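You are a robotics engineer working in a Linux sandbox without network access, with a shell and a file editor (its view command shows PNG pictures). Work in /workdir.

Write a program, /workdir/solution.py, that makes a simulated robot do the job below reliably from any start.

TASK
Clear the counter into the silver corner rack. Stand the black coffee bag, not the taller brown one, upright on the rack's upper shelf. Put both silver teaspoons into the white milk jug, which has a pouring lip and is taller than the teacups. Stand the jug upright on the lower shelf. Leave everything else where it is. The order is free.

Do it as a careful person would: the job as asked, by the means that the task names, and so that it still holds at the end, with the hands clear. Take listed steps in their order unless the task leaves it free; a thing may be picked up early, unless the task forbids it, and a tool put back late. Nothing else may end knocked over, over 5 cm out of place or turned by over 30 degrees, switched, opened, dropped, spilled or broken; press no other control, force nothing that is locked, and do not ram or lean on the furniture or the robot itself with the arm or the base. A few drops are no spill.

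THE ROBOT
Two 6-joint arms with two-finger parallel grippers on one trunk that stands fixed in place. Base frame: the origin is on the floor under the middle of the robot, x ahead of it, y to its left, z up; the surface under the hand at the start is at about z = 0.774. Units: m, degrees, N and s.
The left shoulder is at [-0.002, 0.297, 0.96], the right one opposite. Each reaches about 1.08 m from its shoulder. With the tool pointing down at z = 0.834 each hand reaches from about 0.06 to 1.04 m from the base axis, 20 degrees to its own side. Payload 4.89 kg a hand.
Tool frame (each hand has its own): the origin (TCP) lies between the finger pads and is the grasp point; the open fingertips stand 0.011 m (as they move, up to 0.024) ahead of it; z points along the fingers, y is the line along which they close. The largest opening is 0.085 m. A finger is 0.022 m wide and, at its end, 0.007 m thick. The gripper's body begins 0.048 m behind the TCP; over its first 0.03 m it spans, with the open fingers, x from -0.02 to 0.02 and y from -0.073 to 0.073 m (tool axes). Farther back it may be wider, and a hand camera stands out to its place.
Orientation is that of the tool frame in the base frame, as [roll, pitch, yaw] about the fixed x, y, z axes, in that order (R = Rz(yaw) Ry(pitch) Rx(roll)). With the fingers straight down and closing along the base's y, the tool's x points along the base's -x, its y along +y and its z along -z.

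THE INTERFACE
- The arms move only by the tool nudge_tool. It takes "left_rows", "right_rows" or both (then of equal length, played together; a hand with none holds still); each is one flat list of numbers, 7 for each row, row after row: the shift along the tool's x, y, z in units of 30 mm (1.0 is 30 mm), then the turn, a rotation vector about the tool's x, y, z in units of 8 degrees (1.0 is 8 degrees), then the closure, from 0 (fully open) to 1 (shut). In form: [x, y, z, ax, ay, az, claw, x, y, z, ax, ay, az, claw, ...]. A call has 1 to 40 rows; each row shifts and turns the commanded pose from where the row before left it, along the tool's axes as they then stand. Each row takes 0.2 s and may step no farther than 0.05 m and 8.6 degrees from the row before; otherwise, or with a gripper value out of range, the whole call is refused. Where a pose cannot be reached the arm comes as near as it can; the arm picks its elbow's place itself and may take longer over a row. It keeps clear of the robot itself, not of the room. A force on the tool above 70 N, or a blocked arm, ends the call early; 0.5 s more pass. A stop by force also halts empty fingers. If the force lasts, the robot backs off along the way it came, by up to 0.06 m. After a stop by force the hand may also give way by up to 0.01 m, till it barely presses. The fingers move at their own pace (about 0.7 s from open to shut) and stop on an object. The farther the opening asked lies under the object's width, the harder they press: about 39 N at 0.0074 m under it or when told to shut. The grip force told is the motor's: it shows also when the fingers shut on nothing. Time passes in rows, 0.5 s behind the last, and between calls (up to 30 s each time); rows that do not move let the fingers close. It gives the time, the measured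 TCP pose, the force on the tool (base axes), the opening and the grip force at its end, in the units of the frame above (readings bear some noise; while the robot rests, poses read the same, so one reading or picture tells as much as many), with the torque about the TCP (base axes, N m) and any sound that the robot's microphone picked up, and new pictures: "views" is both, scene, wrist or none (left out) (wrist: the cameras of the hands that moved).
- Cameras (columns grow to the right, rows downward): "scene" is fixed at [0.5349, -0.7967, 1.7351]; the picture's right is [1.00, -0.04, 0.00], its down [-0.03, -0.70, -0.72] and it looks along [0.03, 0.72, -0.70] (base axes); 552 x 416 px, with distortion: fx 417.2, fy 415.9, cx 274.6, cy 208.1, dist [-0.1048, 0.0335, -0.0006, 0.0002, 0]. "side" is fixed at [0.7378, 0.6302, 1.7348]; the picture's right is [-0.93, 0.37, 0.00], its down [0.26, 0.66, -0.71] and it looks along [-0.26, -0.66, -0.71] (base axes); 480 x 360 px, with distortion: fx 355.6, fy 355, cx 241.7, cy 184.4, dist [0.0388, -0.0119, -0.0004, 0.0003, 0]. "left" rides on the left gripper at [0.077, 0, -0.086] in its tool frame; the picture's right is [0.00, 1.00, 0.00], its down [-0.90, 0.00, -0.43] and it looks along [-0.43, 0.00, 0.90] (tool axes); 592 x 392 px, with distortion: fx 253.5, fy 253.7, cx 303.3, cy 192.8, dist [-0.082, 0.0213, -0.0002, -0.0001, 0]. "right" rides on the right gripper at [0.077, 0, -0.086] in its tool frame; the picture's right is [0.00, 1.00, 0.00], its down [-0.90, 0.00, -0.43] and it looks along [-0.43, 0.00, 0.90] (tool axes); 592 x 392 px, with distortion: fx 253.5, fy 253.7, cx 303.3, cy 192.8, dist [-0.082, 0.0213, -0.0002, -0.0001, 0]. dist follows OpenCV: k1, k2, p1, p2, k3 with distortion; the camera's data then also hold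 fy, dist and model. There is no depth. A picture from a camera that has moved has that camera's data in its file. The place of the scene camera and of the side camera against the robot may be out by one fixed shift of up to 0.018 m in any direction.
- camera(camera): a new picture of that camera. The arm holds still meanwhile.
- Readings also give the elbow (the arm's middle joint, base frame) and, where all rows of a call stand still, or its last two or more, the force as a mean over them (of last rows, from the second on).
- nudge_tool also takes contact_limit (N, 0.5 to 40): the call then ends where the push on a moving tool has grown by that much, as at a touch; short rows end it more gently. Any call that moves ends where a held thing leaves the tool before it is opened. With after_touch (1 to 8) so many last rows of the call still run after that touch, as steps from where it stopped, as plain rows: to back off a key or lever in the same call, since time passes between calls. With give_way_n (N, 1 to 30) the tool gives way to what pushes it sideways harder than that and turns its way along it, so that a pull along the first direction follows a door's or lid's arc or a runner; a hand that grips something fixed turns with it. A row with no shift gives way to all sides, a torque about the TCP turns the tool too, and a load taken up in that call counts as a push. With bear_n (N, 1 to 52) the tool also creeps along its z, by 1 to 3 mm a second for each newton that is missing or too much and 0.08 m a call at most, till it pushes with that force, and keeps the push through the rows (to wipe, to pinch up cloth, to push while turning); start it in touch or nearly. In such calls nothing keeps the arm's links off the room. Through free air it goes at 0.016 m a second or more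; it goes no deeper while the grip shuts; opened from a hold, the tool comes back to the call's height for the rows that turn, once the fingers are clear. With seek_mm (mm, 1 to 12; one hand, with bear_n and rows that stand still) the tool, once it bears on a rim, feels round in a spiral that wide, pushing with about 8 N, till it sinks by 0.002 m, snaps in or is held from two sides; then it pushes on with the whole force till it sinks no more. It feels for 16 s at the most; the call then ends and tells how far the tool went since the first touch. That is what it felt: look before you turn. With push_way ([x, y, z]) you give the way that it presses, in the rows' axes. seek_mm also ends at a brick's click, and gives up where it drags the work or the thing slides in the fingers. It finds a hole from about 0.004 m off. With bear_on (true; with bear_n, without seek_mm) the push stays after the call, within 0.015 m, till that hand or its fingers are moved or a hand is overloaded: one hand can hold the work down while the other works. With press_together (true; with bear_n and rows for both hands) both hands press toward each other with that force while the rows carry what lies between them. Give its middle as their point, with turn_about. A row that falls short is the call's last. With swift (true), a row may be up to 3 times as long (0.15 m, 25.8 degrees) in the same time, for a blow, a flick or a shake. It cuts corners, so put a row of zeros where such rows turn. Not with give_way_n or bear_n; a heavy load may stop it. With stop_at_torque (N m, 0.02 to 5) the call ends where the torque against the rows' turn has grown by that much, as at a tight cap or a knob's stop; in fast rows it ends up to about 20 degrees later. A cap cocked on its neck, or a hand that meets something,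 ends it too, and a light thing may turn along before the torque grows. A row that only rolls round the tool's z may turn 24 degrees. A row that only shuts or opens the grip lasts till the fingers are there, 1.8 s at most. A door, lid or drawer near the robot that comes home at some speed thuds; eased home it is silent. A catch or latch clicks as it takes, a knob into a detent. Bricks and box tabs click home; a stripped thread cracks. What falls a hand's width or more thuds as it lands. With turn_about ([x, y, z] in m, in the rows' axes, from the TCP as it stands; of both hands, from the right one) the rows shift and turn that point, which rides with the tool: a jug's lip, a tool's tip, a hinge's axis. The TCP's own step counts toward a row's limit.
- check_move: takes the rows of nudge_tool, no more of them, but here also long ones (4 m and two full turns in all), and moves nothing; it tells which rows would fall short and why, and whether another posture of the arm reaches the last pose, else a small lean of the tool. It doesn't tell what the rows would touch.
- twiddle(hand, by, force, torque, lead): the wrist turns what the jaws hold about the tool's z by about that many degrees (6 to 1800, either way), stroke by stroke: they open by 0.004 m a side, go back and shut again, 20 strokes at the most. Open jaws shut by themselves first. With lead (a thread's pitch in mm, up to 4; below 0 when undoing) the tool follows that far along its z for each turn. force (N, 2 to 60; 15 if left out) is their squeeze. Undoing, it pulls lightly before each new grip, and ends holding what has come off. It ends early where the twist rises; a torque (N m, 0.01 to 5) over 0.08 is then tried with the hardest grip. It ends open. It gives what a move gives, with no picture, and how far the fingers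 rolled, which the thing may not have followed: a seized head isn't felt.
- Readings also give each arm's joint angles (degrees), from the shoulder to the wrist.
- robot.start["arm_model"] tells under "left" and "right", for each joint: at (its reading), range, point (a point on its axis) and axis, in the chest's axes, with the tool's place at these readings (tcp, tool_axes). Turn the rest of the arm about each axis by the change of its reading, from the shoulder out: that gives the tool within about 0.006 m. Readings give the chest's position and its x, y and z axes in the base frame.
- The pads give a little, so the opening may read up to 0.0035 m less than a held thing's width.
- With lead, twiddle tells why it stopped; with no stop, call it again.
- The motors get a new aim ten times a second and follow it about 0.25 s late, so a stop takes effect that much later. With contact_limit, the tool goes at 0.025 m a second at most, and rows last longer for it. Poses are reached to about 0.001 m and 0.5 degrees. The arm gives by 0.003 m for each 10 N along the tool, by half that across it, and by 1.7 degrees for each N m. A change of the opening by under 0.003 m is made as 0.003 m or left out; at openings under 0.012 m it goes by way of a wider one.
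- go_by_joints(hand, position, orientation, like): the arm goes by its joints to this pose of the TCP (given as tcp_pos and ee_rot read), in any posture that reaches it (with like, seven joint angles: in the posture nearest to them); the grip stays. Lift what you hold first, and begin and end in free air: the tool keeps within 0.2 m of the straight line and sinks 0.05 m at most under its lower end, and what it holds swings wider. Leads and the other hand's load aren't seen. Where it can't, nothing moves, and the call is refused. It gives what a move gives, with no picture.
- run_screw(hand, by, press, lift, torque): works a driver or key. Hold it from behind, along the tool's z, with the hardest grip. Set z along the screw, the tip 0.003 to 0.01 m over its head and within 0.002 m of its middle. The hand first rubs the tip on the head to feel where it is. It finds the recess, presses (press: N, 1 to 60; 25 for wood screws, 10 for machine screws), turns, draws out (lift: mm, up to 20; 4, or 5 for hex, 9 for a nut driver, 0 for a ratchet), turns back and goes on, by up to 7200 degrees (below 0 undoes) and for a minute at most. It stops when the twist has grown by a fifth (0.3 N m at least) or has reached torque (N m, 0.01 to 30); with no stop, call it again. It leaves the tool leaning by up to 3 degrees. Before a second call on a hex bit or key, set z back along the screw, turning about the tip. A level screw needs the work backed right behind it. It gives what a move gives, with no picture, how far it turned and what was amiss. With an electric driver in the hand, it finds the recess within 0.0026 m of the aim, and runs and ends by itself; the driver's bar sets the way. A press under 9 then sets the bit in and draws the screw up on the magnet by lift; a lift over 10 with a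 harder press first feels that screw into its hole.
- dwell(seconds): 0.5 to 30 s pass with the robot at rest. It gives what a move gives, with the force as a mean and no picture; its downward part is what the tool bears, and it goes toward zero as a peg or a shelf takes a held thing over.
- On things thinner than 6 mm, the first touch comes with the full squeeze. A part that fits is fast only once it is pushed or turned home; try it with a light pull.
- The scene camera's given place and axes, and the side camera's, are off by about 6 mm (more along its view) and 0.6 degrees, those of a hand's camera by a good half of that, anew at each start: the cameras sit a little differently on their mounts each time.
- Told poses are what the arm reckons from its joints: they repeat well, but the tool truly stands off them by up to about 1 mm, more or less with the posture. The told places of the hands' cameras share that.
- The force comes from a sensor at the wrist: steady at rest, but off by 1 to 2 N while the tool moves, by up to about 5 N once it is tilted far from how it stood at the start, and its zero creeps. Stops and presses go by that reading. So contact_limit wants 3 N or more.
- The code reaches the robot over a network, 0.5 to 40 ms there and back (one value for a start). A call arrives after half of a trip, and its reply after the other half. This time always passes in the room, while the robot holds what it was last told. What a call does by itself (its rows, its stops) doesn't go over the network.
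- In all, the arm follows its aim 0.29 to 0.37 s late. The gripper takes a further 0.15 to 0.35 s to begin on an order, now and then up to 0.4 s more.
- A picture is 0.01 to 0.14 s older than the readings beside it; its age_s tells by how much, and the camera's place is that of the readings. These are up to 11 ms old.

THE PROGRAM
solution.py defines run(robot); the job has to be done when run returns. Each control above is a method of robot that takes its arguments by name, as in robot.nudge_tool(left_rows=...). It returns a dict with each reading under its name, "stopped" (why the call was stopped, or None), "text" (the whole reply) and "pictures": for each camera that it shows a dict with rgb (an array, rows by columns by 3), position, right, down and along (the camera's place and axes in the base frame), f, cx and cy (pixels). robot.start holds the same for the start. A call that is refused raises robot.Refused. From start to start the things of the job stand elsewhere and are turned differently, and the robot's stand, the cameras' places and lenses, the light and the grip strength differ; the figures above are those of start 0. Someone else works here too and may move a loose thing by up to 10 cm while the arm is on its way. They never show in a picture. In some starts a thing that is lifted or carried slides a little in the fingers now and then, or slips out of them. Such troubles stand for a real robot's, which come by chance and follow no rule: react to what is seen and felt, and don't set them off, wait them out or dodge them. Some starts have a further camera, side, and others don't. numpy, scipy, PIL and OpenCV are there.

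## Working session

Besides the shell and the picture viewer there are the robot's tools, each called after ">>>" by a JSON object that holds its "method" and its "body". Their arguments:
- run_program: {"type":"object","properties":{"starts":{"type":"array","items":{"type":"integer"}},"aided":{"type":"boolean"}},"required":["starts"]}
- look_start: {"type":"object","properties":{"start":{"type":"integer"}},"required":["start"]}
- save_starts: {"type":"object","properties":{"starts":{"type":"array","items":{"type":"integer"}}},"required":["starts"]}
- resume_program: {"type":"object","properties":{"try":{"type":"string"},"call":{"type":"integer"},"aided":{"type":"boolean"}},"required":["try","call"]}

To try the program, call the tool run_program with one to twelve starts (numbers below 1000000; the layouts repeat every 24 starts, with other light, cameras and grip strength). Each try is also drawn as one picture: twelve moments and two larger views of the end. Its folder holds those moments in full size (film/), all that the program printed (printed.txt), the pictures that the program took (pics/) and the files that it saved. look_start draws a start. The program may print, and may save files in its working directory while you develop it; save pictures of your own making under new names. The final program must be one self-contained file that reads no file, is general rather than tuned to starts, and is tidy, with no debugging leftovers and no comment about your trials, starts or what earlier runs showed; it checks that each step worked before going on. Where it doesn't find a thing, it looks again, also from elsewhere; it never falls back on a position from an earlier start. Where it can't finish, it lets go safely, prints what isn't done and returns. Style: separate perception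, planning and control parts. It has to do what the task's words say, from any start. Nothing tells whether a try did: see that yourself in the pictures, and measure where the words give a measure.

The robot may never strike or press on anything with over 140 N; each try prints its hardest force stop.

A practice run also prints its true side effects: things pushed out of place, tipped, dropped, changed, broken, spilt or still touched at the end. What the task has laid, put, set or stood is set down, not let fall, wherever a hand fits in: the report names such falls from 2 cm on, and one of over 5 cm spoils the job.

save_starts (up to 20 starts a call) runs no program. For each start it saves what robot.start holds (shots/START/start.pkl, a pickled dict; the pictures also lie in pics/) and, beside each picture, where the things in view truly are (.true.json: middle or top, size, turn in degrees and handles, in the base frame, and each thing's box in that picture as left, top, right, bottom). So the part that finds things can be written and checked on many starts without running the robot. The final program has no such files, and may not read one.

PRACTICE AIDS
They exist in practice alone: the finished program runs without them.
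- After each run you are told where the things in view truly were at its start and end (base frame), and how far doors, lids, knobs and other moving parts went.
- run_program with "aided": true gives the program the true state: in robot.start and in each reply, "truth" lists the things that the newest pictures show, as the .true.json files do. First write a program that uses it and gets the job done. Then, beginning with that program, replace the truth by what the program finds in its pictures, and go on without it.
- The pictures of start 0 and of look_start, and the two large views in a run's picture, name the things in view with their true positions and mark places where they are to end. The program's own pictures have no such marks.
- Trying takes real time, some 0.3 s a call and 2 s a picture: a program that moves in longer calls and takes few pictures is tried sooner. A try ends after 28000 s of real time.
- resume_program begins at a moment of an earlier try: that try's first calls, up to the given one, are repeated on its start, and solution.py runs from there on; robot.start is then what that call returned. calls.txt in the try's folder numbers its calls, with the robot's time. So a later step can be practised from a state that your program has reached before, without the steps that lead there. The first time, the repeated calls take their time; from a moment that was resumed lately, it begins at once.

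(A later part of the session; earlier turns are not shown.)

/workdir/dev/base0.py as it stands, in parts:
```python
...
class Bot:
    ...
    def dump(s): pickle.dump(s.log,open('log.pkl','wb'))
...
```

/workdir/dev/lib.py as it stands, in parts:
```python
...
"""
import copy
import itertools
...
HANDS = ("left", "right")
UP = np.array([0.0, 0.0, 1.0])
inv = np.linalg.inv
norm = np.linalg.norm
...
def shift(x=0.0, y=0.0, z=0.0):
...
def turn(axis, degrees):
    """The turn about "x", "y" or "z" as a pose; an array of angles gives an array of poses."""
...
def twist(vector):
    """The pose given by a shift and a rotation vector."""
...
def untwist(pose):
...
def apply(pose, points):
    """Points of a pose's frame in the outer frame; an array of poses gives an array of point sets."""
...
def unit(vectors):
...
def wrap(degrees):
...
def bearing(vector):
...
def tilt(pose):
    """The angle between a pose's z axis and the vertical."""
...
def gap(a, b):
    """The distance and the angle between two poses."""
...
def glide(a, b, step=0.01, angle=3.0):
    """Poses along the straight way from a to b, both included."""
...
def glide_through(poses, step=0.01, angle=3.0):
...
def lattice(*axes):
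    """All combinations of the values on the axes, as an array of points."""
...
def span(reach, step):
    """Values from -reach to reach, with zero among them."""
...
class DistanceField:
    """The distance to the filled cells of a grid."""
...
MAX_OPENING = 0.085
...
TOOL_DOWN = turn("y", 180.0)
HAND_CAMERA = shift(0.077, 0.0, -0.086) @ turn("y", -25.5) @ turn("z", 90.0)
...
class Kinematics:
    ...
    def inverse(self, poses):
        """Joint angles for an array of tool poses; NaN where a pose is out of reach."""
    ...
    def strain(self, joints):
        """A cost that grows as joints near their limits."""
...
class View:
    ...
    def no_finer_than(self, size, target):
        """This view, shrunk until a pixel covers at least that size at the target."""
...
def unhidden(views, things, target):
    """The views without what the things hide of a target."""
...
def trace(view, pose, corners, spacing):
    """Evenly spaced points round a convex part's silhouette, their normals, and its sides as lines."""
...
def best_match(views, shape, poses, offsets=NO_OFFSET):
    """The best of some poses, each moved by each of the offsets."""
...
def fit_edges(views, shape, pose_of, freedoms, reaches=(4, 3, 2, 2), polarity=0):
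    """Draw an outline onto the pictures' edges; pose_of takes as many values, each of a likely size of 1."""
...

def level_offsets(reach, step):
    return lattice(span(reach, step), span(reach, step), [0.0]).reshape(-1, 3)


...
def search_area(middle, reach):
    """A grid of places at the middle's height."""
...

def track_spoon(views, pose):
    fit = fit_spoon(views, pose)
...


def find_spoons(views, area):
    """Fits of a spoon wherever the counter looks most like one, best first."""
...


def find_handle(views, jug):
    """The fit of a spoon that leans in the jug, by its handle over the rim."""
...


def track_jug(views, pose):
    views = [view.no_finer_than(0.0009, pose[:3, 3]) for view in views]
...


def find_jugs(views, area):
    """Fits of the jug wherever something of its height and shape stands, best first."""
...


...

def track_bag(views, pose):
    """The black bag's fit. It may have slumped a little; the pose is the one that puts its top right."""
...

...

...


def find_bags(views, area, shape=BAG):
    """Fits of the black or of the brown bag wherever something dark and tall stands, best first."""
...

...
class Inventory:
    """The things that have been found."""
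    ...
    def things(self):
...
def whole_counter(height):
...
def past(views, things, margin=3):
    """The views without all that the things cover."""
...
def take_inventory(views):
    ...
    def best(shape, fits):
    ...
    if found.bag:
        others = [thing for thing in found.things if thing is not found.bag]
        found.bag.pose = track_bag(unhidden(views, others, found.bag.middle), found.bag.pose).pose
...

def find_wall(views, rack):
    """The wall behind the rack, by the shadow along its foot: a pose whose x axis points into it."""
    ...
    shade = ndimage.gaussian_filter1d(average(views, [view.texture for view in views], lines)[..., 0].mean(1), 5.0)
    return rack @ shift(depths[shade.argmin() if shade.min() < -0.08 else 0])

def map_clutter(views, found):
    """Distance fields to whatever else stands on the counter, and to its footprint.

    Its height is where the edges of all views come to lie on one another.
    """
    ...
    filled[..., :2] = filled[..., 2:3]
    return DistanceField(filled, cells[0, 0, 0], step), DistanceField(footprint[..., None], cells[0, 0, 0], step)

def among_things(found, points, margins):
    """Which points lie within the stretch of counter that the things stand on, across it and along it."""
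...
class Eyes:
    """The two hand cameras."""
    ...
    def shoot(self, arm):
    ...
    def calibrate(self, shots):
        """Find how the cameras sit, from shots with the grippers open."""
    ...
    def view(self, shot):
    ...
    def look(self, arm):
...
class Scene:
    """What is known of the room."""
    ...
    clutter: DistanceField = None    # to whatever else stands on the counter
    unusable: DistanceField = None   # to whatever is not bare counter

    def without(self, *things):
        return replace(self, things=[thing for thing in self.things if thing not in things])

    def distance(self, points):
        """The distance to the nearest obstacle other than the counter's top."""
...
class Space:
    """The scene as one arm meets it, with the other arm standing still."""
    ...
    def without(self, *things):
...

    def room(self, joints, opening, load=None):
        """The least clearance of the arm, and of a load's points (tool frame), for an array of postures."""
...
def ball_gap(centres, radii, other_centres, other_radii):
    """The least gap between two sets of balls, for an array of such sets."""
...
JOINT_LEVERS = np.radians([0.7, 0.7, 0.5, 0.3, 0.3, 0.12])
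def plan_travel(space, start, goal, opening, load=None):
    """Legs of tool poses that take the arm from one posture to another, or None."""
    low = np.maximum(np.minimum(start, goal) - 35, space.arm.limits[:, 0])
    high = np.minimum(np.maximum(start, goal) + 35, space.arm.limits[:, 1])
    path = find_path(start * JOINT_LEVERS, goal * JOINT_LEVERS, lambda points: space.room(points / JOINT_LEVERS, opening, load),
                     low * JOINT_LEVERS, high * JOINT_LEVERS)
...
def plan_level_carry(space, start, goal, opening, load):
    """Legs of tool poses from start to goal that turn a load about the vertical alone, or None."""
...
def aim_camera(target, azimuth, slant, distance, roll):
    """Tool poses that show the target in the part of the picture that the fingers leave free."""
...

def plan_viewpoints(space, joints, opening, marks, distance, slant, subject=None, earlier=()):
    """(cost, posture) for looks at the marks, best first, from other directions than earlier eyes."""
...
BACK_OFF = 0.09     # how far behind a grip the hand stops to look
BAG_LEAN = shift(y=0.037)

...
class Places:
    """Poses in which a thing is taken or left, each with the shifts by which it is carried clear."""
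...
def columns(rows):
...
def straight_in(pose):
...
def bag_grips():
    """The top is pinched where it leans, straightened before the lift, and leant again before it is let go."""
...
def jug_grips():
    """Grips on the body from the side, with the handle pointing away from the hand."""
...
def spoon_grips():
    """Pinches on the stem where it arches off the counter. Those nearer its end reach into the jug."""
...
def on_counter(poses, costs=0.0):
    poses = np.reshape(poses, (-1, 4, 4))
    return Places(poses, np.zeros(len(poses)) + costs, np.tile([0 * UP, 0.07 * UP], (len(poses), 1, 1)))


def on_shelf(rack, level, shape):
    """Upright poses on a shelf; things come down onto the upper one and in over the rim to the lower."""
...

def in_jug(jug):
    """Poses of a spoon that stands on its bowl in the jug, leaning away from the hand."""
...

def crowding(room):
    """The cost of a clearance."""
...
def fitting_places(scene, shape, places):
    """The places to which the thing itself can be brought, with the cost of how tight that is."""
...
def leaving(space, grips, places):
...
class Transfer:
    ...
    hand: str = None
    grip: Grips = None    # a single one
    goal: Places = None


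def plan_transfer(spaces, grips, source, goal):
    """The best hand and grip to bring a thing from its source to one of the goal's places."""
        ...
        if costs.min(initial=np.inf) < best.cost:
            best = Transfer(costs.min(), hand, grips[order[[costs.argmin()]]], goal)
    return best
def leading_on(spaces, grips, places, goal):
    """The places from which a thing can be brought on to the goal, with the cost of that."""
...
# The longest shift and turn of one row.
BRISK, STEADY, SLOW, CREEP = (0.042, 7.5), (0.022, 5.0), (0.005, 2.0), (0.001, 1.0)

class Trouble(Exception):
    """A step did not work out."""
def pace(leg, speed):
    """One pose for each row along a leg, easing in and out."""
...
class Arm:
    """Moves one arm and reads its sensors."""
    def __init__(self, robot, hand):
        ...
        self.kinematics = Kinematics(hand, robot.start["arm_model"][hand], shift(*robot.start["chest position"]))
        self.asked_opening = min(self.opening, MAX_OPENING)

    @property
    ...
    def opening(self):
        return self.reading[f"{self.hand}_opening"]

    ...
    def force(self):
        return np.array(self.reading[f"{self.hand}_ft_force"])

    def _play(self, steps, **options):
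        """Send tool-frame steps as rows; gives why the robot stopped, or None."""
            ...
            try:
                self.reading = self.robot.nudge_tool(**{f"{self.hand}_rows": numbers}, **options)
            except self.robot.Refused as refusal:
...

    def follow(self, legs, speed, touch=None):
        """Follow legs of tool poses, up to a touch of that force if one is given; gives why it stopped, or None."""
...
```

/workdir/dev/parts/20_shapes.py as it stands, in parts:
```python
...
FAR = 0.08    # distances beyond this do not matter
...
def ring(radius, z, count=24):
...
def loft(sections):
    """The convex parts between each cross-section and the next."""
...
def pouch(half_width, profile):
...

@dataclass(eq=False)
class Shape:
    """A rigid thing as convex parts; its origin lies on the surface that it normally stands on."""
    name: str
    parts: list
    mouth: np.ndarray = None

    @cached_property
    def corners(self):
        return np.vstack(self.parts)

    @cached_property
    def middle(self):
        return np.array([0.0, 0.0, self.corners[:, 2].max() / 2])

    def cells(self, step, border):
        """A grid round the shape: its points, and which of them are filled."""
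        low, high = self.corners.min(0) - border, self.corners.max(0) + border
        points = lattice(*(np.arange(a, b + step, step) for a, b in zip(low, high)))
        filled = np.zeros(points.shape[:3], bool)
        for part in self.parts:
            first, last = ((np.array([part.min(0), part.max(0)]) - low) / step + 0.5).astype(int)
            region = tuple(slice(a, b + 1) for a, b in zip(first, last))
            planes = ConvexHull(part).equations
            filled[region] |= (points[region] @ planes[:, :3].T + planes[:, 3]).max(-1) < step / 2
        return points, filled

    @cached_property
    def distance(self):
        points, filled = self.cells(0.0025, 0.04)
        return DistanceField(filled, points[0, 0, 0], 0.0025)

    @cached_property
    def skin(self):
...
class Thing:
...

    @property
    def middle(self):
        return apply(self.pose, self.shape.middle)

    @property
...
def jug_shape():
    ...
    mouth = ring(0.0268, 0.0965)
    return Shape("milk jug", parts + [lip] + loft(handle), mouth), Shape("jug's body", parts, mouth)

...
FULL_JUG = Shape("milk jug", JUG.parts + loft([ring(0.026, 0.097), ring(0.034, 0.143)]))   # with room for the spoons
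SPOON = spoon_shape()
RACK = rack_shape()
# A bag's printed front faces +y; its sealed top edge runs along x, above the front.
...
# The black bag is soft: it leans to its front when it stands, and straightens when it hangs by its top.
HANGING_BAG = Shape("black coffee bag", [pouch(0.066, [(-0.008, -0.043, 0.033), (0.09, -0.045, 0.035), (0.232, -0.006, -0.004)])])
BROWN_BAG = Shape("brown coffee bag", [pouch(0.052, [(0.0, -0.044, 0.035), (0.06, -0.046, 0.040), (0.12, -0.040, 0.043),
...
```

View /workdir/view/a.png

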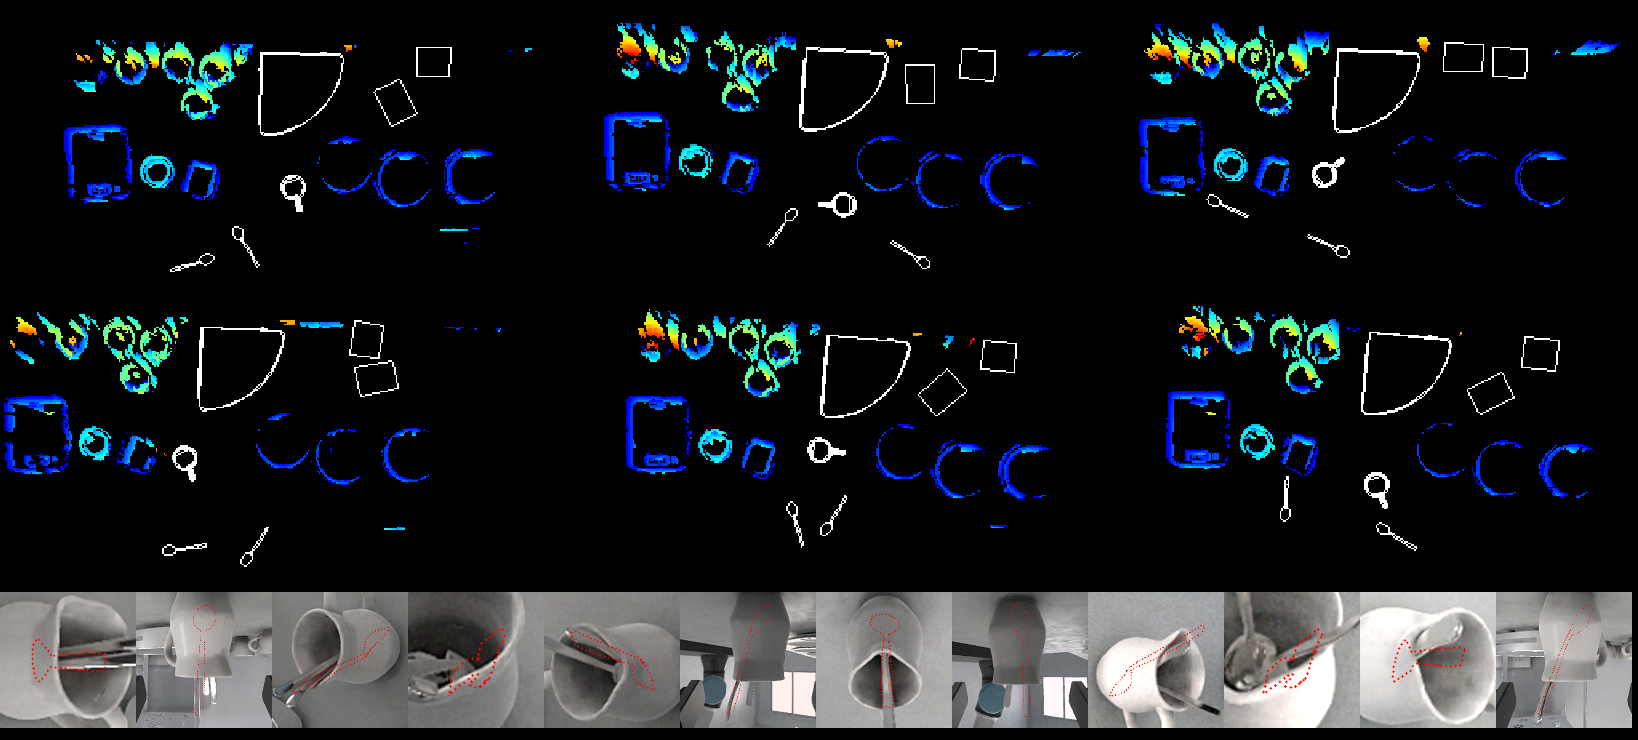

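```bash
cd /workdir/dev; export OMP_NUM_THREADS=1; python3 - <<'E'
p='parts/36_room.py'; s=open(p).read()
s=s.replace("    return rack @ shift(depths[shade.argmin() if shade.min() < -0.08 else 0])","    climb = 0.009   # the shadow climbs the wall, which makes it seem farther off\n    return rack @ shift(max(depths[0], depths[shade.argmin()] - climb) if shade.min() < -0.08 else depths[0])")
open(p,'w').write(s)

p='parts/20_shapes.py'; s=open(p).read()
s=s.replace('''SPOON = spoon_shape()''','''RIMLESS_JUG = Shape("milk jug", [part for part in JUG.parts if part[:, 2].max() < 0.08 or part[:, 0].min() > 0])
SPOON = spoon_shape()''')
s=s.replace("pouch(0.066, [(-0.008, -0.043, 0.033), (0.09, -0.045, 0.035), (0.232, -0.006, -0.004)])","pouch(0.0592, [(0.0, -0.043, 0.029), (0.09, -0.044, 0.032), (0.232, -0.006, -0.004)])")
open(p,'w').write(s)

p='parts/50_space.py'; s=open(p).read()
a=s.index('def plan_viewpoints')
s=s[:a]+'''@dataclass
class Sight:
    """What a camera is to see, and from where at best."""
    marks: np.ndarray
    distance: float
    slant: float              # from the vertical
    subjects: tuple = ()      # the things that the marks lie in
    shunned: tuple = ()       # points from whose direction not to look
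    screen: tuple = None      # balls that will stand in the way


def plan_viewpoints(space, joints, opening, sight):
    """(cost, posture) for the best few looks."""
    target = sight.marks.mean(0)
    options = lattice(np.arange(0.0, 360.0, 15.0), np.arange(5.0, 80.0, 12.0), sight.distance * np.array([1.0, 1.25, 1.6]),
                      np.arange(0.0, 360.0, 90.0)).reshape(-1, 4)
    tools = aim_camera(target, *options.T)
    postures = space.arm.inverse(tools)
    keep = space.room(postures, opening) > 0.03
    options, postures, eyes = options[keep], postures[keep], (tools[keep] @ HAND_CAMERA)[:, :3, 3]
    rays = sight.marks[:, None] + np.linspace(0.05, 0.95, 60)[:, None] * (eyes[:, None, None] - sight.marks[:, None])
    hidden = replace(space.scene.without(*sight.subjects), clutter=None).distance(rays).min(-1) < 0.004
    if sight.screen is not None:
        hidden |= ball_gap(rays[:, :, ::4], np.zeros(15), *sight.screen) < 0.005
    cost = (5 * hidden.mean(-1) + np.abs(options[:, 1] - sight.slant) / 25 + 2 * (options[:, 2] / sight.distance - 1)
            + norm((postures - joints) * JOINT_LEVERS, axis=1) + 0.5 * space.arm.strain(postures))
    for point in sight.shunned:
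        apart = np.degrees(np.arccos(np.clip(unit(eyes - target) @ unit(point - target), -1, 1)))
        cost += 3 * np.clip(1 - apart / 55, 0, 1)
    return [(cost[i], postures[i]) for i in np.argsort(cost)[:3]]

'''
s=s.replace('''    def room(self, joints, opening, load=None):''','''    def replacing(self, thing, *others):
        return replace(self, scene=replace(self.scene, things=[*self.scene.without(thing).things, *others]))

    def room(self, joints, opening, load=None):''',1).replace('''    def without(self, *things):
        return replace(self, scene=self.scene.without(*things))

''','')
s=s.replace("    unusable: DistanceField = None   # to whatever is not bare counter","    spots: np.ndarray = None         # places with bare counter all round")
open(p,'w').write(s)

p='parts/55_transfers.py'; s=open(p).read()
a=s.index('def in_jug'); b=s.index('def crowding')
s=s[:a]+'''def in_jug(jug, handle=None):
    """Poses of a spoon that stands on its bowl in the jug, leaning away from the hand.

    If another's handle already leans on the rim, the bowl steps away from it once it is through the neck.
    """
    aside = np.zeros(3) if handle is None else 0.011 * unit((jug[:3, 3] - handle) * (1, 1, 0))
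    way = [0 * UP, 0.015 * UP, 0.045 * UP - aside, (0.115 if handle is None else 0.15) * UP - aside]
    rows = []
    for yaw, lean in itertools.product(range(0, 360, 10), (4, 10, 16)):
        pose = shift(*aside) @ jug @ shift(z=0.05) @ turn("z", yaw) @ turn("y", 90 - lean) @ shift(-0.026, 0.0, -0.007)
        rows.append((pose, (lean / 12) ** 2, way))
    return Places(*columns(rows))


def stopovers(scene, near):
    """Poses on bare counter, near and far, where a thing can be put down to be gripped anew."""
    spots = scene.spots[scene.distance(scene.spots + 0.02 * UP) >= FAR]
    chosen = []
    for spot in spots[np.argsort(norm(spots - near, axis=1))]:
        if all(norm(spot - other) > 0.09 for other in chosen):
            chosen.append(spot)
    options = list(itertools.product(chosen[:12], range(0, 360, 30)))
    return on_counter([shift(*spot) @ turn("z", yaw) for spot, yaw in options], [4 * norm(spot - near) for spot, _ in options])


'''+s[b:]
s=s.replace('''    grip: Grips = None    # a single one
    goal: Places = None
''','''    grip: Grips = None        # a single one
    stopovers: Places = None  # where the thing goes first, if not straight to its goal
''').replace("grips[order[[costs.argmin()]]], goal)","grips[order[[costs.argmin()]]])")
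s+='''

def plan_delivery(space, start, grip, places, costs, load, level):
    """The best place to which a load can be carried from the start, and the legs of that carry; else None."""
    costs = costs.copy()
    for _ in range(4):
        if not np.isfinite(costs).any():
            break
        place = places[[costs.argmin()]]
        end = shift(*place.ways[0, -1]) @ place.poses[0] @ grip.poses[0]
        if level:
            legs = plan_level_carry(space, start, end, grip.width, load)
        else:
            legs = plan_travel(space, *space.arm.inverse(np.array([start, end])), grip.width, load)
        if legs:
            return place, legs
        costs[[gap(pose, place.poses[0])[1] < 40 for pose in places.poses]] = np.inf
    return None

'''
open(p,'w').write(s)

p='parts/36_room.py'; s=open(p).read()
s=s.replace('"""Distance fields to whatever else stands on the counter, and to its footprint.','"""The distance field of whatever else stands on the counter, and the spots with bare counter all round.').replace("Its height is where","A thing's height is where")
s=s.replace('''    return DistanceField(filled, cells[0, 0, 0], step), DistanceField(footprint[..., None], cells[0, 0, 0], step)''','''    bare = (ndimage.distance_transform_edt(~footprint) * step > 0.09) & among_things(found, cells[:, :, 0], (-0.02, 0.05))
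    return DistanceField(filled, cells[0, 0, 0], step), cells[::3, ::3, 0][bare[::3, ::3]]''')
open(p,'w').write(s)

p='parts/70_control.py'; s=open(p).read()
s=s.replace("BRISK, STEADY, SLOW, CREEP = (0.042, 7.5), (0.022, 5.0), (0.005, 2.0), (0.001, 1.0)","BRISK, STEADY, SLOW, CAREFUL, CREEP = (0.042, 7.5), (0.022, 5.0), (0.005, 2.0), (0.002, 1.0), (0.001, 1.0)\nLIGHT_TOUCH, FIRM_TOUCH = 3.0, 10.0")
a=s.index('    def follow(')
s=s[:a]+'''    def _follow(self, legs, speed, touch):
        distance, angle = gap(self.pose, legs[0][0])
        if distance > 0.003 or angle > 1.0:
            legs = [glide(self.pose, legs[0][0]), *legs]
        poses = [self.pose] + [pose for leg in legs for pose in pace(leg, speed)]
        steps = [untwist(inv(a) @ b) for a, b in zip(poses, poses[1:])]
        return self._play(steps, contact_limit=touch) if touch else self._play(steps + [np.zeros(6)])

    def follow(self, legs, speed, guard=None):
        """Follow legs of tool poses to their end. A touch of the guard's force, or any other stop, is trouble."""
        goal = legs[-1][-1]
        stop = self._follow(legs, speed, guard)
        if not stop and 0.002 < gap(self.pose, goal)[0] < 0.04:
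            stop = self._follow([glide(self.pose, goal)], SLOW, guard or FIRM_TOUCH)
        if stop or gap(self.pose, goal)[0] > 0.006:
            raise Trouble(stop or f"the {self.hand} arm fell short")

    def move(self, *poses, guard=FIRM_TOUCH):
        """Go slowly and straight from pose to pose."""
        self.follow([glide_through([self.pose, *poses])], SLOW, guard)

    def feel(self, *poses, speed=CREEP):
        """Go from pose to pose up to a light touch; tells whether there was one."""
        return bool(self._follow([glide_through([self.pose, *poses])], speed, LIGHT_TOUCH))

    def set_opening(self, opening):
        self.asked_opening = float(np.clip(opening, 0.0, MAX_OPENING))
        self._play([np.zeros(6)] * 3)

    def weigh(self):
        """The downward force on the resting tool."""
        self.reading = self.robot.dwell(seconds=0.5)
        return -self.reading[f"{self.hand}_ft_force"][2]

'''
s=s.replace('''    @property
    def force(self):
        return np.array(self.reading[f"{self.hand}_ft_force"])
''','''    @property
    def balls(self):
        return self.kinematics.balls(self.joints, self.opening)
''').replace('''        self.asked_opening = min(self.opening, MAX_OPENING)
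''','''        self.asked_opening = self.opening
        self.home = self.kinematics.inverse(self.own(shift(0.37, -0.57, 1.3) @ TOOL_DOWN))

    def own(self, pose):
        """This arm's counterpart of a pose of the right one."""
        return self.kinematics.mirror @ pose @ self.kinematics.mirror
''').replace('''        return self.reading[f"{self.hand}_opening"]''','''        return min(self.reading[f"{self.hand}_opening"], MAX_OPENING)''')
open(p,'w').write(s)
E
cat > parts/80_job.py <<'E'

# =============================================================================
# The job: moving about and looking
# =============================================================================

# Places (x, y, z) and attitudes (yaw, lean) from which the right hand looks over the counter; the left mirrors them.
SURVEY = [(0.33, -0.20, 1.12, 0, 0), (0.56, -0.18, 1.18, 20, 4), (0.46, -0.08, 1.22, 25, 40), (0.68, -0.40, 1.24, 0, 28)]
SURVEY_SHIFTS = [shift(), shift(0.03, -0.12, -0.02), shift(0.05, 0.08, 0.05)]


class Workplace:
    """The two arms, their cameras, and what they have found out about the room."""

    def __init__(self, robot):
        self.arms = {hand: Arm(robot, hand) for hand in HANDS}
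        self.eyes = Eyes(robot, self.arms)
        self.found = Inventory()
        self.scene = Scene()
        self.survey_shifts = itertools.cycle(SURVEY_SHIFTS)

    def other(self, arm):
        return next(other for other in self.arms.values() if other is not arm)

    def space(self, arm, other_postures=None):
        """The arm's free space, with the other arm where it is or in all of the given postures."""
        other = self.other(arm)
        postures = np.reshape(other.joints if other_postures is None else other_postures, (-1, 6))
        centres, radii = other.kinematics.balls(postures[~np.isnan(postures).any(1)], MAX_OPENING)
        some = (radii > 0.015) | (np.arange(len(radii)) % 7 == 0)
        return Space(self.scene, arm.kinematics, (centres[:, some].reshape(-1, 3), np.tile(radii[some], len(centres))))

    def travel(self, arm, posture):
        """Bring an empty hand to a posture; tells whether there was a way."""
        if np.abs(arm.joints - posture).max() < 1.0:
            return True
        legs = plan_travel(self.space(arm), arm.joints, posture, max(arm.opening, arm.asked_opening))
        if legs:
            arm.follow(legs, BRISK)
        return bool(legs)

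    def park(self, *arms):
        for arm in [arm for arm in arms if not self.travel(arm, arm.home)]:
            if not self.travel(arm, arm.home):
                raise Trouble(f"the {arm.hand} arm finds no way back")

    def post(self, arms, sight, other_postures=None):
        """Bring one of the arms to where its camera has that sight; gives the arm, or None."""
        options = [(cost, arm, posture) for arm in arms
                   for cost, posture in plan_viewpoints(self.space(arm, other_postures), arm.joints, MAX_OPENING, sight)]
        for _, arm, posture in sorted(options, key=lambda option: option[0]):
            if self.travel(arm, posture):
                if arm.asked_opening < MAX_OPENING:
                    arm.set_opening(MAX_OPENING)
                return arm
        return None

    def look_round(self, arms, sight, count):
        """Views of a sight from several directions."""
        views = []
        for _ in range(count):
            arm = self.post(arms, replace(sight, shunned=[view.eye for view in views]))
            if arm:
                views.append(self.eyes.look(arm))
        return views

    def survey(self, arms):
        """Shots of the whole counter from high above it, from other places each time."""
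        offset, shots = next(self.survey_shifts), []
        self.park(*arms)
        for arm in arms:
            arm.set_opening(MAX_OPENING)
            shots.append(self.eyes.shoot(arm))
            for x, y, z, yaw, lean in SURVEY:
                pose = arm.own(offset @ shift(x, y, z) @ turn("z", yaw) @ turn("y", -lean) @ TOOL_DOWN)
                if self.travel(arm, arm.kinematics.inverse(pose)):
                    shots.append(self.eyes.shoot(arm))
            self.park(arm)
        return shots

    def explore(self):
        """Find the things of the job and all that stands round them."""
        arms = list(self.arms.values())
        shots = [self.eyes.shoot(arm) for arm in arms]
        for _ in SURVEY_SHIFTS:
            shots += self.survey(arms)
            self.eyes.calibrate(shots)
            views = [self.eyes.view(shot) for shot in shots]
            self.found = take_inventory(views)
            if self.found.complete:
                break
        if not self.found.rack:
            raise Trouble("the rack was not found")
        rack, views = self.found.rack.pose, past(views, self.found.things, 7)
        self.scene = Scene(rack[2, 3], find_wall(views, rack), self.found.things, *map_clutter(views, self.found))


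# =============================================================================
# The job: one thing from the counter to its goal
# =============================================================================

class Handling:
    """Takes a thing to its goal, by way of a new grip where needed, and sets right what goes wrong.

    Subclasses tell how their thing is found (find, track), gripped (grips), and where it goes (goal, arrived).
    """
    TRIES = 12
    STOPOVER_COST = 4.0
    LEVEL = True          # it has to stay upright
    WATCHED = False       # the hand that takes it is too close to see it, so the other one looks on
    HOVER = 0.0           # how far over the grip the hand stops on its way in
    LOOK: tuple           # the distance and slant from which it shows well
    LEAST_MATCH: float
    WIDTHS: tuple         # the openings that show that it is held
    PLAY: tuple           # how far it is likely to shift and turn in the fingers, in tool axes

    def __init__(self, place, thing):
        self.place, self.thing = place, thing
        self.arm = self.watcher = self.grip = self.stopovers = None
        self.hold = None      # the tool's pose in the thing's frame while it is held
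        self.way_out = []     # the poses through which the hand came in
        self.lost = False
        self.tare = 0.0

    def run(self):
        trouble = None
        for _ in range(self.TRIES):
            try:
                if trouble:
                    self.recover()
                trouble = None
                if self.lost:
                    self.relocate()
                if self.hold is None:
                    if self.arrived():
                        return
                    self.choose_grip()
                    self.take()
                self.put()
            except Trouble as error:
                print(f"{self.thing.shape.name}: {error}")
                trouble = error
        self.abandon()
        raise Trouble(f"{trouble}")

    # --- what is known of the thing

    @property
    def carried_shape(self):
        return self.thing.shape

    @property
    def free_arms(self):
        return [arm for arm in self.place.arms.values() if arm is not self.arm or self.hold is None]

    def sight(self, *poses):
        return Sight(np.vstack([apply(pose, np.outer((0.6, 1.4), self.thing.shape.middle)) for pose in poses]),
                     *self.LOOK, subjects=(self.thing,))

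    def views(self):
        arms = [self.watcher] if self.WATCHED else [self.arm, self.watcher]
        views = [self.place.eyes.look(arm) for arm in arms if arm]
        return unhidden(views, self.place.scene.without(self.thing).things, self.thing.middle)

    def confirm(self, tolerance=0.012):
        """Look whether the thing stands where it is thought to; gives its pose as seen."""
        fit = self.track(self.views())
        if fit.seen < 0.3:
            return self.thing.pose
        if fit.match < self.LEAST_MATCH or gap(fit.pose, self.thing.pose)[0] > tolerance:
            raise Trouble("it is not where it was expected")
        return fit.pose

    def relocate(self):
        """Look for the thing round its last place, and then all over the counter."""
        place, others = self.place, self.place.scene.without(self.thing).things
        x, y, _ = self.thing.middle
        middle = np.array([x, y, self.surface_under(x, y)])
        marks = middle + self.thing.shape.middle + ring(0.06, 0.0, 4)
        somewhere = Thing(Shape("search area", loft([ring(0.14, 0.0), ring(0.14, 2 * self.thing.shape.middle[2])])), shift(*middle))
        place.scene.things.append(somewhere)
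        try:
            views = place.look_round(self.free_arms, Sight(marks, self.LOOK[0] + 0.1, 35, (self.thing, somewhere)), 3)
        finally:
            place.scene.things.remove(somewhere)
        fits = self.find(unhidden(views, others, marks.mean(0)), search_area(middle, (0.2, 0.2)))
        if not fits:
            views = [place.eyes.view(shot) for shot in place.survey(self.free_arms)]
            fits = self.find(past(views, others), whole_counter(place.scene.counter))
        if not fits:
            return self.missing()
        self.thing.pose, self.lost = fits[0].pose, False

    def surface_under(self, x, y):
        return self.place.scene.counter

    def missing(self):
        raise Trouble("it is nowhere to be seen")

    def holding(self):
        return self.WIDTHS[0] < self.arm.opening < self.WIDTHS[1]

    def check_hold(self):
        self.thing.pose = self.arm.pose @ inv(self.hold)
        if not self.holding():
            raise Trouble("it is not between the fingers")

    def measure_hold(self, views):
        """Take in how the thing has slid or turned in the fingers."""
        fit = fit_held(views, self.carried_shape, self.arm.pose, self.grip.poses[0], np.array(self.PLAY))
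        if fit.seen > 0.4 and fit.match > 0.25:
            self.hold = inv(fit.pose) @ self.arm.pose

    # --- planning

    def space(self, arm):
        """The arm's free space without the thing, with the other arm out of the way."""
        return self.place.space(arm, self.place.other(arm).home).replacing(self.thing)

    def choose_grip(self):
        spaces = {hand: self.space(arm) for hand, arm in self.place.arms.items()}
        grips, source, goal = self.grips(), on_counter(self.thing.pose), self.goal()
        transfer = plan_transfer(spaces, grips, source, goal)
        if transfer.cost > self.STOPOVER_COST + 6:
            spots = leading_on(spaces, grips, stopovers(self.place.scene.without(self.thing), self.thing.middle), goal)
            detour = plan_transfer(spaces, grips, source, spots)
            if detour.cost + self.STOPOVER_COST < transfer.cost:
                transfer = replace(detour, stopovers=spots)
        if transfer.hand is None:
            raise Trouble("neither hand can get at it")
        self.arm, self.grip, self.stopovers = self.place.arms[transfer.hand], transfer.grip, transfer.stopovers

    def choose_place(self, start):
        places = self.goal() if self.stopovers is None else self.stopovers
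        costs = leaving(self.space(self.arm), self.grip, places)[:, 0]
        space = self.place.space(self.arm, self.place.other(self.arm).home).replacing(self.thing)
        load = apply(inv(self.hold), self.carried_shape.skin[::len(self.carried_shape.skin) // 200 + 1])
        delivery = plan_delivery(space, start, self.grip, places, costs, load, self.LEVEL)
        if delivery is None:
            self.divert()
            raise Trouble("there is no way to its place")
        return delivery

    def divert(self):
        """Have the held thing put down on the counter instead."""
        self.stopovers = stopovers(self.place.scene.without(self.thing), self.thing.middle)

    # --- acting

    def post_watcher(self, sight, path):
        """Bring the other hand to where it sees the sight, clear of this hand's path of poses."""
        other, postures = self.place.other(self.arm), self.arm.kinematics.inverse(np.array(path))
        sight = replace(sight, screen=self.place.space(other, postures[-1]).other)
        self.watcher = self.place.post([other], sight, postures)
        if not self.watcher:
            self.place.park(other)

    def take(self):
        arm, grip, thing = self.arm, self.grip, self.thing
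        self.watcher = None
        self.place.park(self.place.other(arm))
        if self.WATCHED:
            self.post_watcher(self.sight(thing.pose), [arm.pose, *thing.pose @ grip.entries[0]])
            self.confirm()
        arm.set_opening(grip.opening)
        if not self.place.travel(arm, arm.kinematics.inverse(thing.pose @ grip.entries[0, 0])):
            raise Trouble("there is no way to it")
        thing.pose = self.confirm()
        for entry in grip.entries[0, 1:]:
            self.way_out.append(arm.pose)
            arm.move(shift(z=self.HOVER) @ thing.pose @ entry)
            self.confirm()
        self.tare = arm.weigh()
        self.shut()
        self.hold = grip.poses[0]
        if not self.holding():
            raise Trouble("the fingers missed it")
        self.way_out = [shift(z=height) @ thing.pose @ self.hold for height in (LIFT, 0.003)]

    def shut(self):
        self.arm.set_opening(0.0)

    def back_out(self):
        poses, self.way_out = self.way_out[::-1], []
        if poses:
            self.arm.move(*poses)

    def put(self):
        arm = self.arm
        spot, legs = self.choose_place(self.way_out[0] if self.way_out else arm.pose)
        pose, way = spot.poses[0], spot.ways[0]
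        path = [arm.pose, *np.concatenate(legs)[::6], *pose @ self.grip.exits[0], *(shift(*step) @ pose @ self.hold for step in way)]
        self.post_watcher(self.sight(pose, shift(*way[-1]) @ pose), path)
        self.back_out()
        self.check_hold()
        arm.follow(legs, STEADY)
        self.check_hold()
        self.look_ahead()
        self.way_out = [arm.pose]
        self.set_down(pose, way)
        self.thing.pose = pose
        self.let_go()
        self.inspect()

    def look_ahead(self):
        self.measure_hold(self.views())

    def set_down(self, pose, way):
        goal = pose @ self.hold
        for step in [*way[:0:-1], 0.012 * UP]:
            self.arm.move(shift(*step) @ goal, guard=5.0)
            self.way_out.append(self.arm.pose)
        if not self.arm.feel(shift(z=-0.012) @ goal):
            raise Trouble("nothing bears it there")
        self.check_hold()

    def let_go(self):
        """Open the fingers and draw them straight back as far as there is room."""
        arm = self.arm
        self.hold, self.way_out = None, []
        arm.set_opening(self.grip.opening)
        poses = np.array(straight_in(arm.pose))
        room = self.space(arm).room(arm.kinematics.inverse(poses), arm.opening)
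        arm.move(poses[np.argmax(room >= min(room[-1], 0.0))])

    def inspect(self):
        self.thing.pose = self.confirm(tolerance=0.03)

    def recover(self):
        if self.hold is not None:
            self.thing.pose = self.arm.pose @ inv(self.hold)
            if not self.holding():
                self.let_go()
        self.lost = self.hold is None
        self.back_out()

    def abandon(self):
        """Put down whatever is still held."""
        with contextlib.suppress(Trouble):
            self.recover()
            if self.hold is not None:
                self.divert()
                self.put()
        if self.hold is not None:
            self.arm.feel(shift(z=self.place.scene.counter - self.arm.pose[2, 3]) @ self.arm.pose, speed=CAREFUL)
            self.let_go()


class ShelfHandling(Handling):
    """For a thing that is to stand on one of the rack's shelves."""
    SHELF: str

    def goal(self):
        return fitting_places(self.place.scene.without(self.thing), self.carried_shape, on_shelf(self.place.found.rack.pose, self.SHELF))

    def surface_under(self, x, y):
        rack = self.place.found.rack.pose
        from_corner = apply(inv(rack), (x, y, 0.0))[:2] - RACK_CORNER
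        return rack[2, 3] + SHELF_HEIGHTS[self.SHELF] * (from_corner.max() < 0 and norm(from_corner) < RACK_RADIUS)

    def arrived(self):
        return self.surface_under(*self.thing.middle[:2]) > self.place.scene.counter + 0.005


class BagHandling(ShelfHandling):
    SHELF, WATCHED, STOPOVER_COST = "upper", True, 12.0
    LOOK, LEAST_MATCH, WIDTHS, PLAY = (0.42, 60), 0.22, (0.0004, 0.02), (0.008, 0.002, 0.008, 3.0, 6.0, 3.0)
    carried_shape = HANGING_BAG

    def find(self, views, area):
        return [track_bag(views, fit.pose) for fit in find_bags(views, area)]

    def track(self, views):
        return track_bag(views, self.thing.pose)

    def grips(self):
        return bag_grips()

    def sight(self, *poses):
        """The bag is best seen from its broad sides."""
        sight = super().sight(*poses)
        return replace(sight, shunned=sight.marks.mean(0) + np.outer((1, -1), poses[0][:3, 0]) + 0.5 * UP)

    def set_down(self, pose, way):
        """The soft bag gives no clear touch, so it is lowered step by step until its weight is off the hand."""
        arm = self.arm
        foot = apply(arm.pose @ inv(self.hold), HANGING_BAG.corners[:4])
        weight = arm.weigh() - self.tare
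        x, y, _ = apply(pose, HANGING_BAG.corners[:4]).mean(0) - foot.mean(0)
        arm.move(shift(x, y) @ arm.pose, shift(x, y, pose[2, 3] + 0.015 - foot[:, 2].min()) @ arm.pose)
        for _ in range(14):
            if arm.weigh() - self.tare < 0.3 * weight:
                break
            arm.move(shift(z=-0.003) @ arm.pose)
        else:
            raise Trouble("nothing bears it there")
        leaning = pose @ BAG_LEAN @ self.hold
        leaning[2, 3] = arm.pose[2, 3] - 0.003 - (foot[:, 2].mean() - foot[:, 2].min()) / 2
        arm.move(leaning)


class JugHandling(ShelfHandling):
    SHELF = "lower"
    LOOK, LEAST_MATCH, WIDTHS, PLAY = (0.32, 55), 0.2, (0.05, 0.08), (0.003, 0.001, 0.003, 1.0, 4.0, 1.0)

    def find(self, views, area):
        return find_jugs(views, area)

    def track(self, views):
        return track_jug(views, self.thing.pose)

    def grips(self):
        return jug_grips()

    def measure_hold(self, views):
        fit = fit_held(views, JUG, self.arm.pose, self.grip.poses[0], np.array(self.PLAY))
        if fit.seen > 0.4 and fit.match > 0.25:
            self.hold = inv(fit.pose) @ self.arm.pose


class SpoonHandling(Handling):
    TRIES, LEVEL, HOVER = 16, False, 0.005
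    LOOK, LEAST_MATCH, WIDTHS, PLAY = (0.3, 55), 0.4, (0.0045, 0.011), (0.004, 0.001, 0.002, 2.0, 5.0, 1.5)

    def __init__(self, place, thing, inside):
        super().__init__(place, thing)
        self.jug = place.found.jug
        self.inside = inside    # for each spoon in the jug, its pose in the jug's frame

    def find(self, views, area):
        return find_spoons(views, area)

    def track(self, views):
        return track_spoon(views, self.thing.pose)

    def grips(self):
        return spoon_grips()

    def goal(self):
        handles = [apply(self.jug.pose @ pose, SPOON_END) for pose in self.inside.values()]
        return in_jug(self.jug.pose, *handles)

    def arrived(self):
        return self.thing in self.inside

    def space(self, arm):
        """The fingers go down to just over the jug's rim."""
        spoons = [Thing(SPOON, self.jug.pose @ pose) for pose in self.inside.values()]
        return super().space(arm).replacing(self.jug, Thing(RIMLESS_JUG, self.jug.pose), *spoons)

    def sight(self, *poses):
        if self.stopovers is not None:
            return super().sight(*poses)
        return Sight(apply(self.jug.pose, np.outer((0.02, 0.09, 0.15), UP)), *self.LOOK, subjects=(self.thing, self.jug))

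    def shut(self):
        """The fingertips feel for the counter, so that they get under the stem's edges."""
        self.arm.feel(shift(z=-2 * self.HOVER) @ self.arm.pose)
        self.arm.move(shift(z=0.0005) @ self.arm.pose)
        super().shut()

    def confirm_jug(self):
        """Look whether the jug is still in its place, and find it if not."""
        finder = JugHandling(self.place, self.jug)
        finder.watcher = self.watcher
        try:
            finder.confirm(tolerance=0.006)
        except Trouble:
            self.back_out()
            finder.arm, finder.hold = self.arm, self.hold
            finder.relocate()
            raise Trouble("the jug has moved") from None

    def look_ahead(self):
        if self.stopovers is None:
            self.confirm_jug()
        super().look_ahead()

    def set_down(self, pose, way):
        if self.stopovers is not None:
            return super().set_down(pose, way)
        goal = pose @ self.hold
        self.arm.move(shift(*way[-1]) @ goal)
        self.arm.feel(*(shift(*step) @ goal for step in way[-2::-1]), speed=CAREFUL)
        if self.holding() and self.arm.pose[2, 3] - goal[2, 3] > 0.045:
            raise Trouble("it does not go in")
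        self.confirm_jug()

    def inspect(self):
        if self.stopovers is not None:
            return super().inspect()
        views = [self.place.eyes.look(arm) for arm in (self.arm, self.watcher) if arm]
        self.settle(find_handle(views, self.jug.pose).pose)

    def settle(self, pose):
        """From now on the spoon is a part of the jug."""
        self.inside[self.thing] = inv(self.jug.pose) @ pose
        self.place.scene.things.remove(self.thing)
        self.jug.shape, self.lost = FULL_JUG, False

    def missing(self):
        if norm((self.thing.middle - self.jug.middle)[:2]) > 0.05:
            super().missing()
        self.settle(self.thing.pose)


def run(robot):
    place = Workplace(robot)
    try:
        place.explore()
    except Trouble as trouble:
        print(f"Nothing is done: {trouble}.")
        return
    found, inside = place.found, {}
    spoons = [*found.spoons, None, None]
    steps = [("the black coffee bag on the upper shelf", found.bag and BagHandling(place, found.bag)),
             ("the first teaspoon in the jug", found.jug and spoons[0] and SpoonHandling(place, spoons[0], inside)),
             ("the second teaspoon in the jug", found.jug and spoons[1] and SpoonHandling(place, spoons[1], inside)),
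             ("the jug on the lower shelf", found.jug and JugHandling(place, found.jug))]
    for aim, handling in steps:
        try:
            if not handling:
                raise Trouble("not found")
            handling.run()
            print(f"Done: {aim}.")
        except Trouble as trouble:
            print(f"Not done: {aim} ({trouble}).")
    with contextlib.suppress(Trouble):
        place.park(*place.arms.values())
E
python3 - <<'E'
p='parts/34_things.py'; s=open(p).read()
s=s.replace('''def level_offsets(''','''def fit_held(views, shape, tool, hold, play):
    """The fit of a thing that may have sunk in the fingers and turned between them; play tells by about how much."""
    views = [view.no_finer_than(0.0005 + 0.006 * shape.middle[2], tool[:3, 3]) for view in views]
    turned = tool @ turn("y", span(3 * play[4], play[4] / 3)) @ inv(hold)
    start = inv(tool) @ best_match(views, shape, turned, np.outer(np.linspace(-4, 1, 21) * play[0], UP))
    return fit_edges(views, shape, lambda values: tool @ twist(values * play) @ start, 6)


def level_offsets(''')
open(p,'w').write(s)
p='parts/55_transfers.py'; s=open(p).read()
s=s.replace("def on_shelf(rack, level, shape):","def on_shelf(rack, level):").replace("0.07 * UP]","LIFT * UP]").replace("BAG_LEAN =","LIFT = 0.07\nBAG_LEAN =")
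open(p,'w').write(s)
p='parts/20_shapes.py'; s=open(p).read()
s=s.replace("RACK = rack_shape()","SPOON_END = (-0.07, 0.0, 0.002)\nRACK = rack_shape()"); open(p,'w').write(s)
p='parts/10_geometry.py'; s=open(p).read()
s=s.replace("import copy","import contextlib\nimport copy"); open(p,'w').write(s)
p='parts/50_space.py'; s=open(p).read()
s=s.replace('''    """Legs of tool poses that take the arm from one posture to another, or None."""
''','''    """Legs of tool poses that take the arm from one posture to another, or None."""
    if np.isnan([start, goal]).any():
        return None
'''); open(p,'w').write(s)
E
cat > trace.py <<'E'


# ---- dev tracing (never in the final program)
import pickle, time, traceback, sys
np.set_printoptions(precision=3, suppress=True, linewidth=220)
_LOG=[]; _T=open('trace.txt','w',buffering=1); _S=dict(truth=None,time=0,t0=time.time(),stack=[])
def _say(*a): print(f"{_S['time']:.0f}s/{time.time()-_S['t0']:.0f}",*a,file=_T)
def _true_pose(t):
    if 'size' not in t:
        c=np.array(t['corners']); k=max(range(4),key=lambda k:(norm((c[k]-c[k-1])[:2])>.108)*10+c[k,2]+c[k-1,2])
        return shift(*t['centre'])@turn('z',bearing((c[k]+c[k-1])/2-c.mean(0))-90)@shift(z=-.116)
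    P=shift(*t['centre'])@turn('z',t['yaw'])@shift(z=-t['size'][2]/2)
    return P@shift(-.018) if t['name']=='milk jug' else P
def _versus(shape,pose):
    c=[t for t in _S['truth'] or [] if t['name']==shape.name.replace('black ','') and t.get('size',[0]*3)[2]<.25]
    if not c: return ''
    m=apply(pose,(.018,0,.05) if 'jug' in shape.name else shape.middle); t=min(c,key=lambda t:norm(t['centre']-m))
    return f"true-seen {np.round((t['centre']-m)@pose[:3,:3]*1000)} yaw {wrap(bearing(_true_pose(t)[:3,0])-bearing(pose[:3,0])):.0f} tilt {t.get('tilt')}/{tilt(pose):.0f}"+(f" top {t['top_z']-pose[2,3]:.3f}" if 'top_z' in t else '')
class _Robot:
    def __init__(s,r): s.r=r
    def __getattr__(s,n):
        f=getattr(s.r,n)
        if n not in('camera','nudge_tool','dwell'): return f
        def g(**k):
            r=f(**k); _S['time']=r.get('time',_S['time'])
            if n=='camera':
                _S['truth']=(_S['truth'] or [] if _S.get('last')=='camera' else [])+(r.get('truth') or [])
            _S['last']=n
            if n=='nudge_tool' and r['stopped']:
                h='left' if 'left_rows' in k else 'right'; _say('     stop',r['stopped'][:90],r[h+'_ft_force'],r[h+'_opening'])
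            snd=[l for l in r['text'].split('\n') if 'sound' in l or 'heard' in l]
            if snd: _say('     SOUND',snd)
            return r
        return g
def _wrap(owner,name,after):
    f=owner[name] if isinstance(owner,dict) else owner.__dict__[name]
    def g(*a,**k):
        _S['stack'].append(name)
        try: r=f(*a,**k)
        finally: _S['stack'].pop()
        try: after(r,*a)
        except Exception: _say('trace error',traceback.format_exc())
        return r
    if isinstance(owner,dict): owner[name]=g
    else: setattr(owner,name,g)
def _shot(r,eyes,arm):
    _LOG.append(dict(tag='/'.join(_S['stack']),what=_S.get('what'),cam=arm.hand,pic=r.picture,truth=_S['truth'],arms={h:(a.pose,a.joints,a.opening) for h,a in eyes.arms.items()},
        expect=_S['h'].thing.pose if 'h' in _S else None,things=[(t.shape.name,t.pose) for t in _S['h'].place.scene.things] if 'h' in _S else None))
_wrap(Eyes,'shoot',_shot)
_G=globals()
for _n,_sh in(('track_bag',BAG),('track_jug',JUG),('track_spoon',SPOON)):
    _wrap(_G,_n,lambda f,v,p,_n=_n,_sh=_sh:_say(f'   #{len(_LOG)-1} {_n} {f.match:.2f}/{f.seen:.1f} moved {gap(p,f.pose)[0]*1e3:.0f}',_versus(_sh,f.pose)))
for _n,_sh in(('find_bags',BAG),('find_jugs',JUG),('find_spoons',SPOON)):
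    _wrap(_G,_n,lambda F,*a,_n=_n,_sh=_sh:_say(f'   #{len(_LOG)-1} {_n}',[f'{f.match:.2f}/{f.seen:.1f} {f.pose[:3,3]} {bearing(f.pose[:3,0]):.0f}' for f in F]))
_wrap(_G,'find_handle',lambda f,*a:_say(f'   #{len(_LOG)-1} handle {f.match:.2f}/{f.seen:.1f}',_versus(SPOON,f.pose)))
_wrap(_G,'fit_held',lambda f,v,sh,tool,hold,*a:_say(f'   #{len(_LOG)-1} held {f.match:.2f}/{f.seen:.1f}',np.round(untwist(inv(tool)@f.pose@hold)*([1000]*3+[1]*3)),_versus(sh,f.pose)))
_wrap(_G,'plan_transfer',lambda t,*a:_say('  plan',t.hand,round(t.cost,1),'' if t.grip is None else t.grip.poses[0][:3,2]))
_wrap(_G,'plan_delivery',lambda d,*a:_say('  delivery',d and (d[0].poses[0][:3,3],round(bearing(d[0].poses[0][:3,0])),len(d[1]))))
_wrap(_G,'find_wall',lambda w,v,rack:_say('rack',rack[:3,3],round(bearing(rack[:3,0]),1),'wall',round((inv(rack)@w)[0,3],3)))
_wrap(Arm,'weigh',lambda w,a:_say(f'     weigh {w:.1f} z {a.pose[2,3]:.4f} open {a.opening}'))
_wrap(Workplace,'post',lambda a,*_:a or _say('  NO POST'))
for _c,_n in[(Workplace,'explore'),(Workplace,'survey')]+[(c,n) for c in(Handling,BagHandling,JugHandling,SpoonHandling) for n in('take','relocate','look_ahead','inspect','confirm_jug','shut') if n in c.__dict__]: _wrap(_c,_n,lambda *a:None)
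for _c in(Handling,BagHandling,SpoonHandling): _wrap(_c,'set_down',lambda r,h,pose,way:_say(f'   down dz {(h.arm.pose-pose@h.hold)[2,3]*1e3:.1f} open {h.arm.opening}'))
_hrun=Handling.run
def _run_h(h):
    _S['h']=h; _S['what']=h.thing.shape.name; _say('==',h.thing.shape.name); return _hrun(h)
Handling.run=_run_h
_tinit=Trouble.__init__
def _ti(s,*a): _say('  TROUBLE',str(a[0])[:100],'in','/'.join(_S['stack'])); _tinit(s,*a)
Trouble.__init__=_ti
_run=run
def run(robot):
    try: _run(_Robot(robot)); _say('end')
    except Exception: print(traceback.format_exc()); _say(traceback.format_exc())
    finally:
        for e in _LOG: e['pic']=dict(e['pic'],rgb=cv2.imencode('.png',np.asarray(e['pic']['rgb']))[1])
        pickle.dump(_LOG,open('log.pkl','wb'))
E
mv trace.py tracing.py; cat >> dv.py <<'E'
def log(run):
    L=pickle.load(open(f'/workdir/runs/{run}/log.pkl','rb'))
    for e in L:
        if np.ndim(e['pic']['rgb'])<3: e['pic']['rgb']=cv2.imdecode(e['pic']['rgb'],1)
        if e['tag'].startswith('explore'): e['tag']='survey'
    return L
E
./build.sh tracing.py; cd /tmp; python3 -c "
import sys; sys.path.insert(0,'/workdir'); import solution"; python3 -m pyflakes /workdir/dev/lib.py; df -h /workdir | tail -1; du -sh /workdir/runs
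```

```text
/dev/vda        252G  2.2G   79G   3% /
615M	/workdir/runs
python3.13: No module named pyflakes
```

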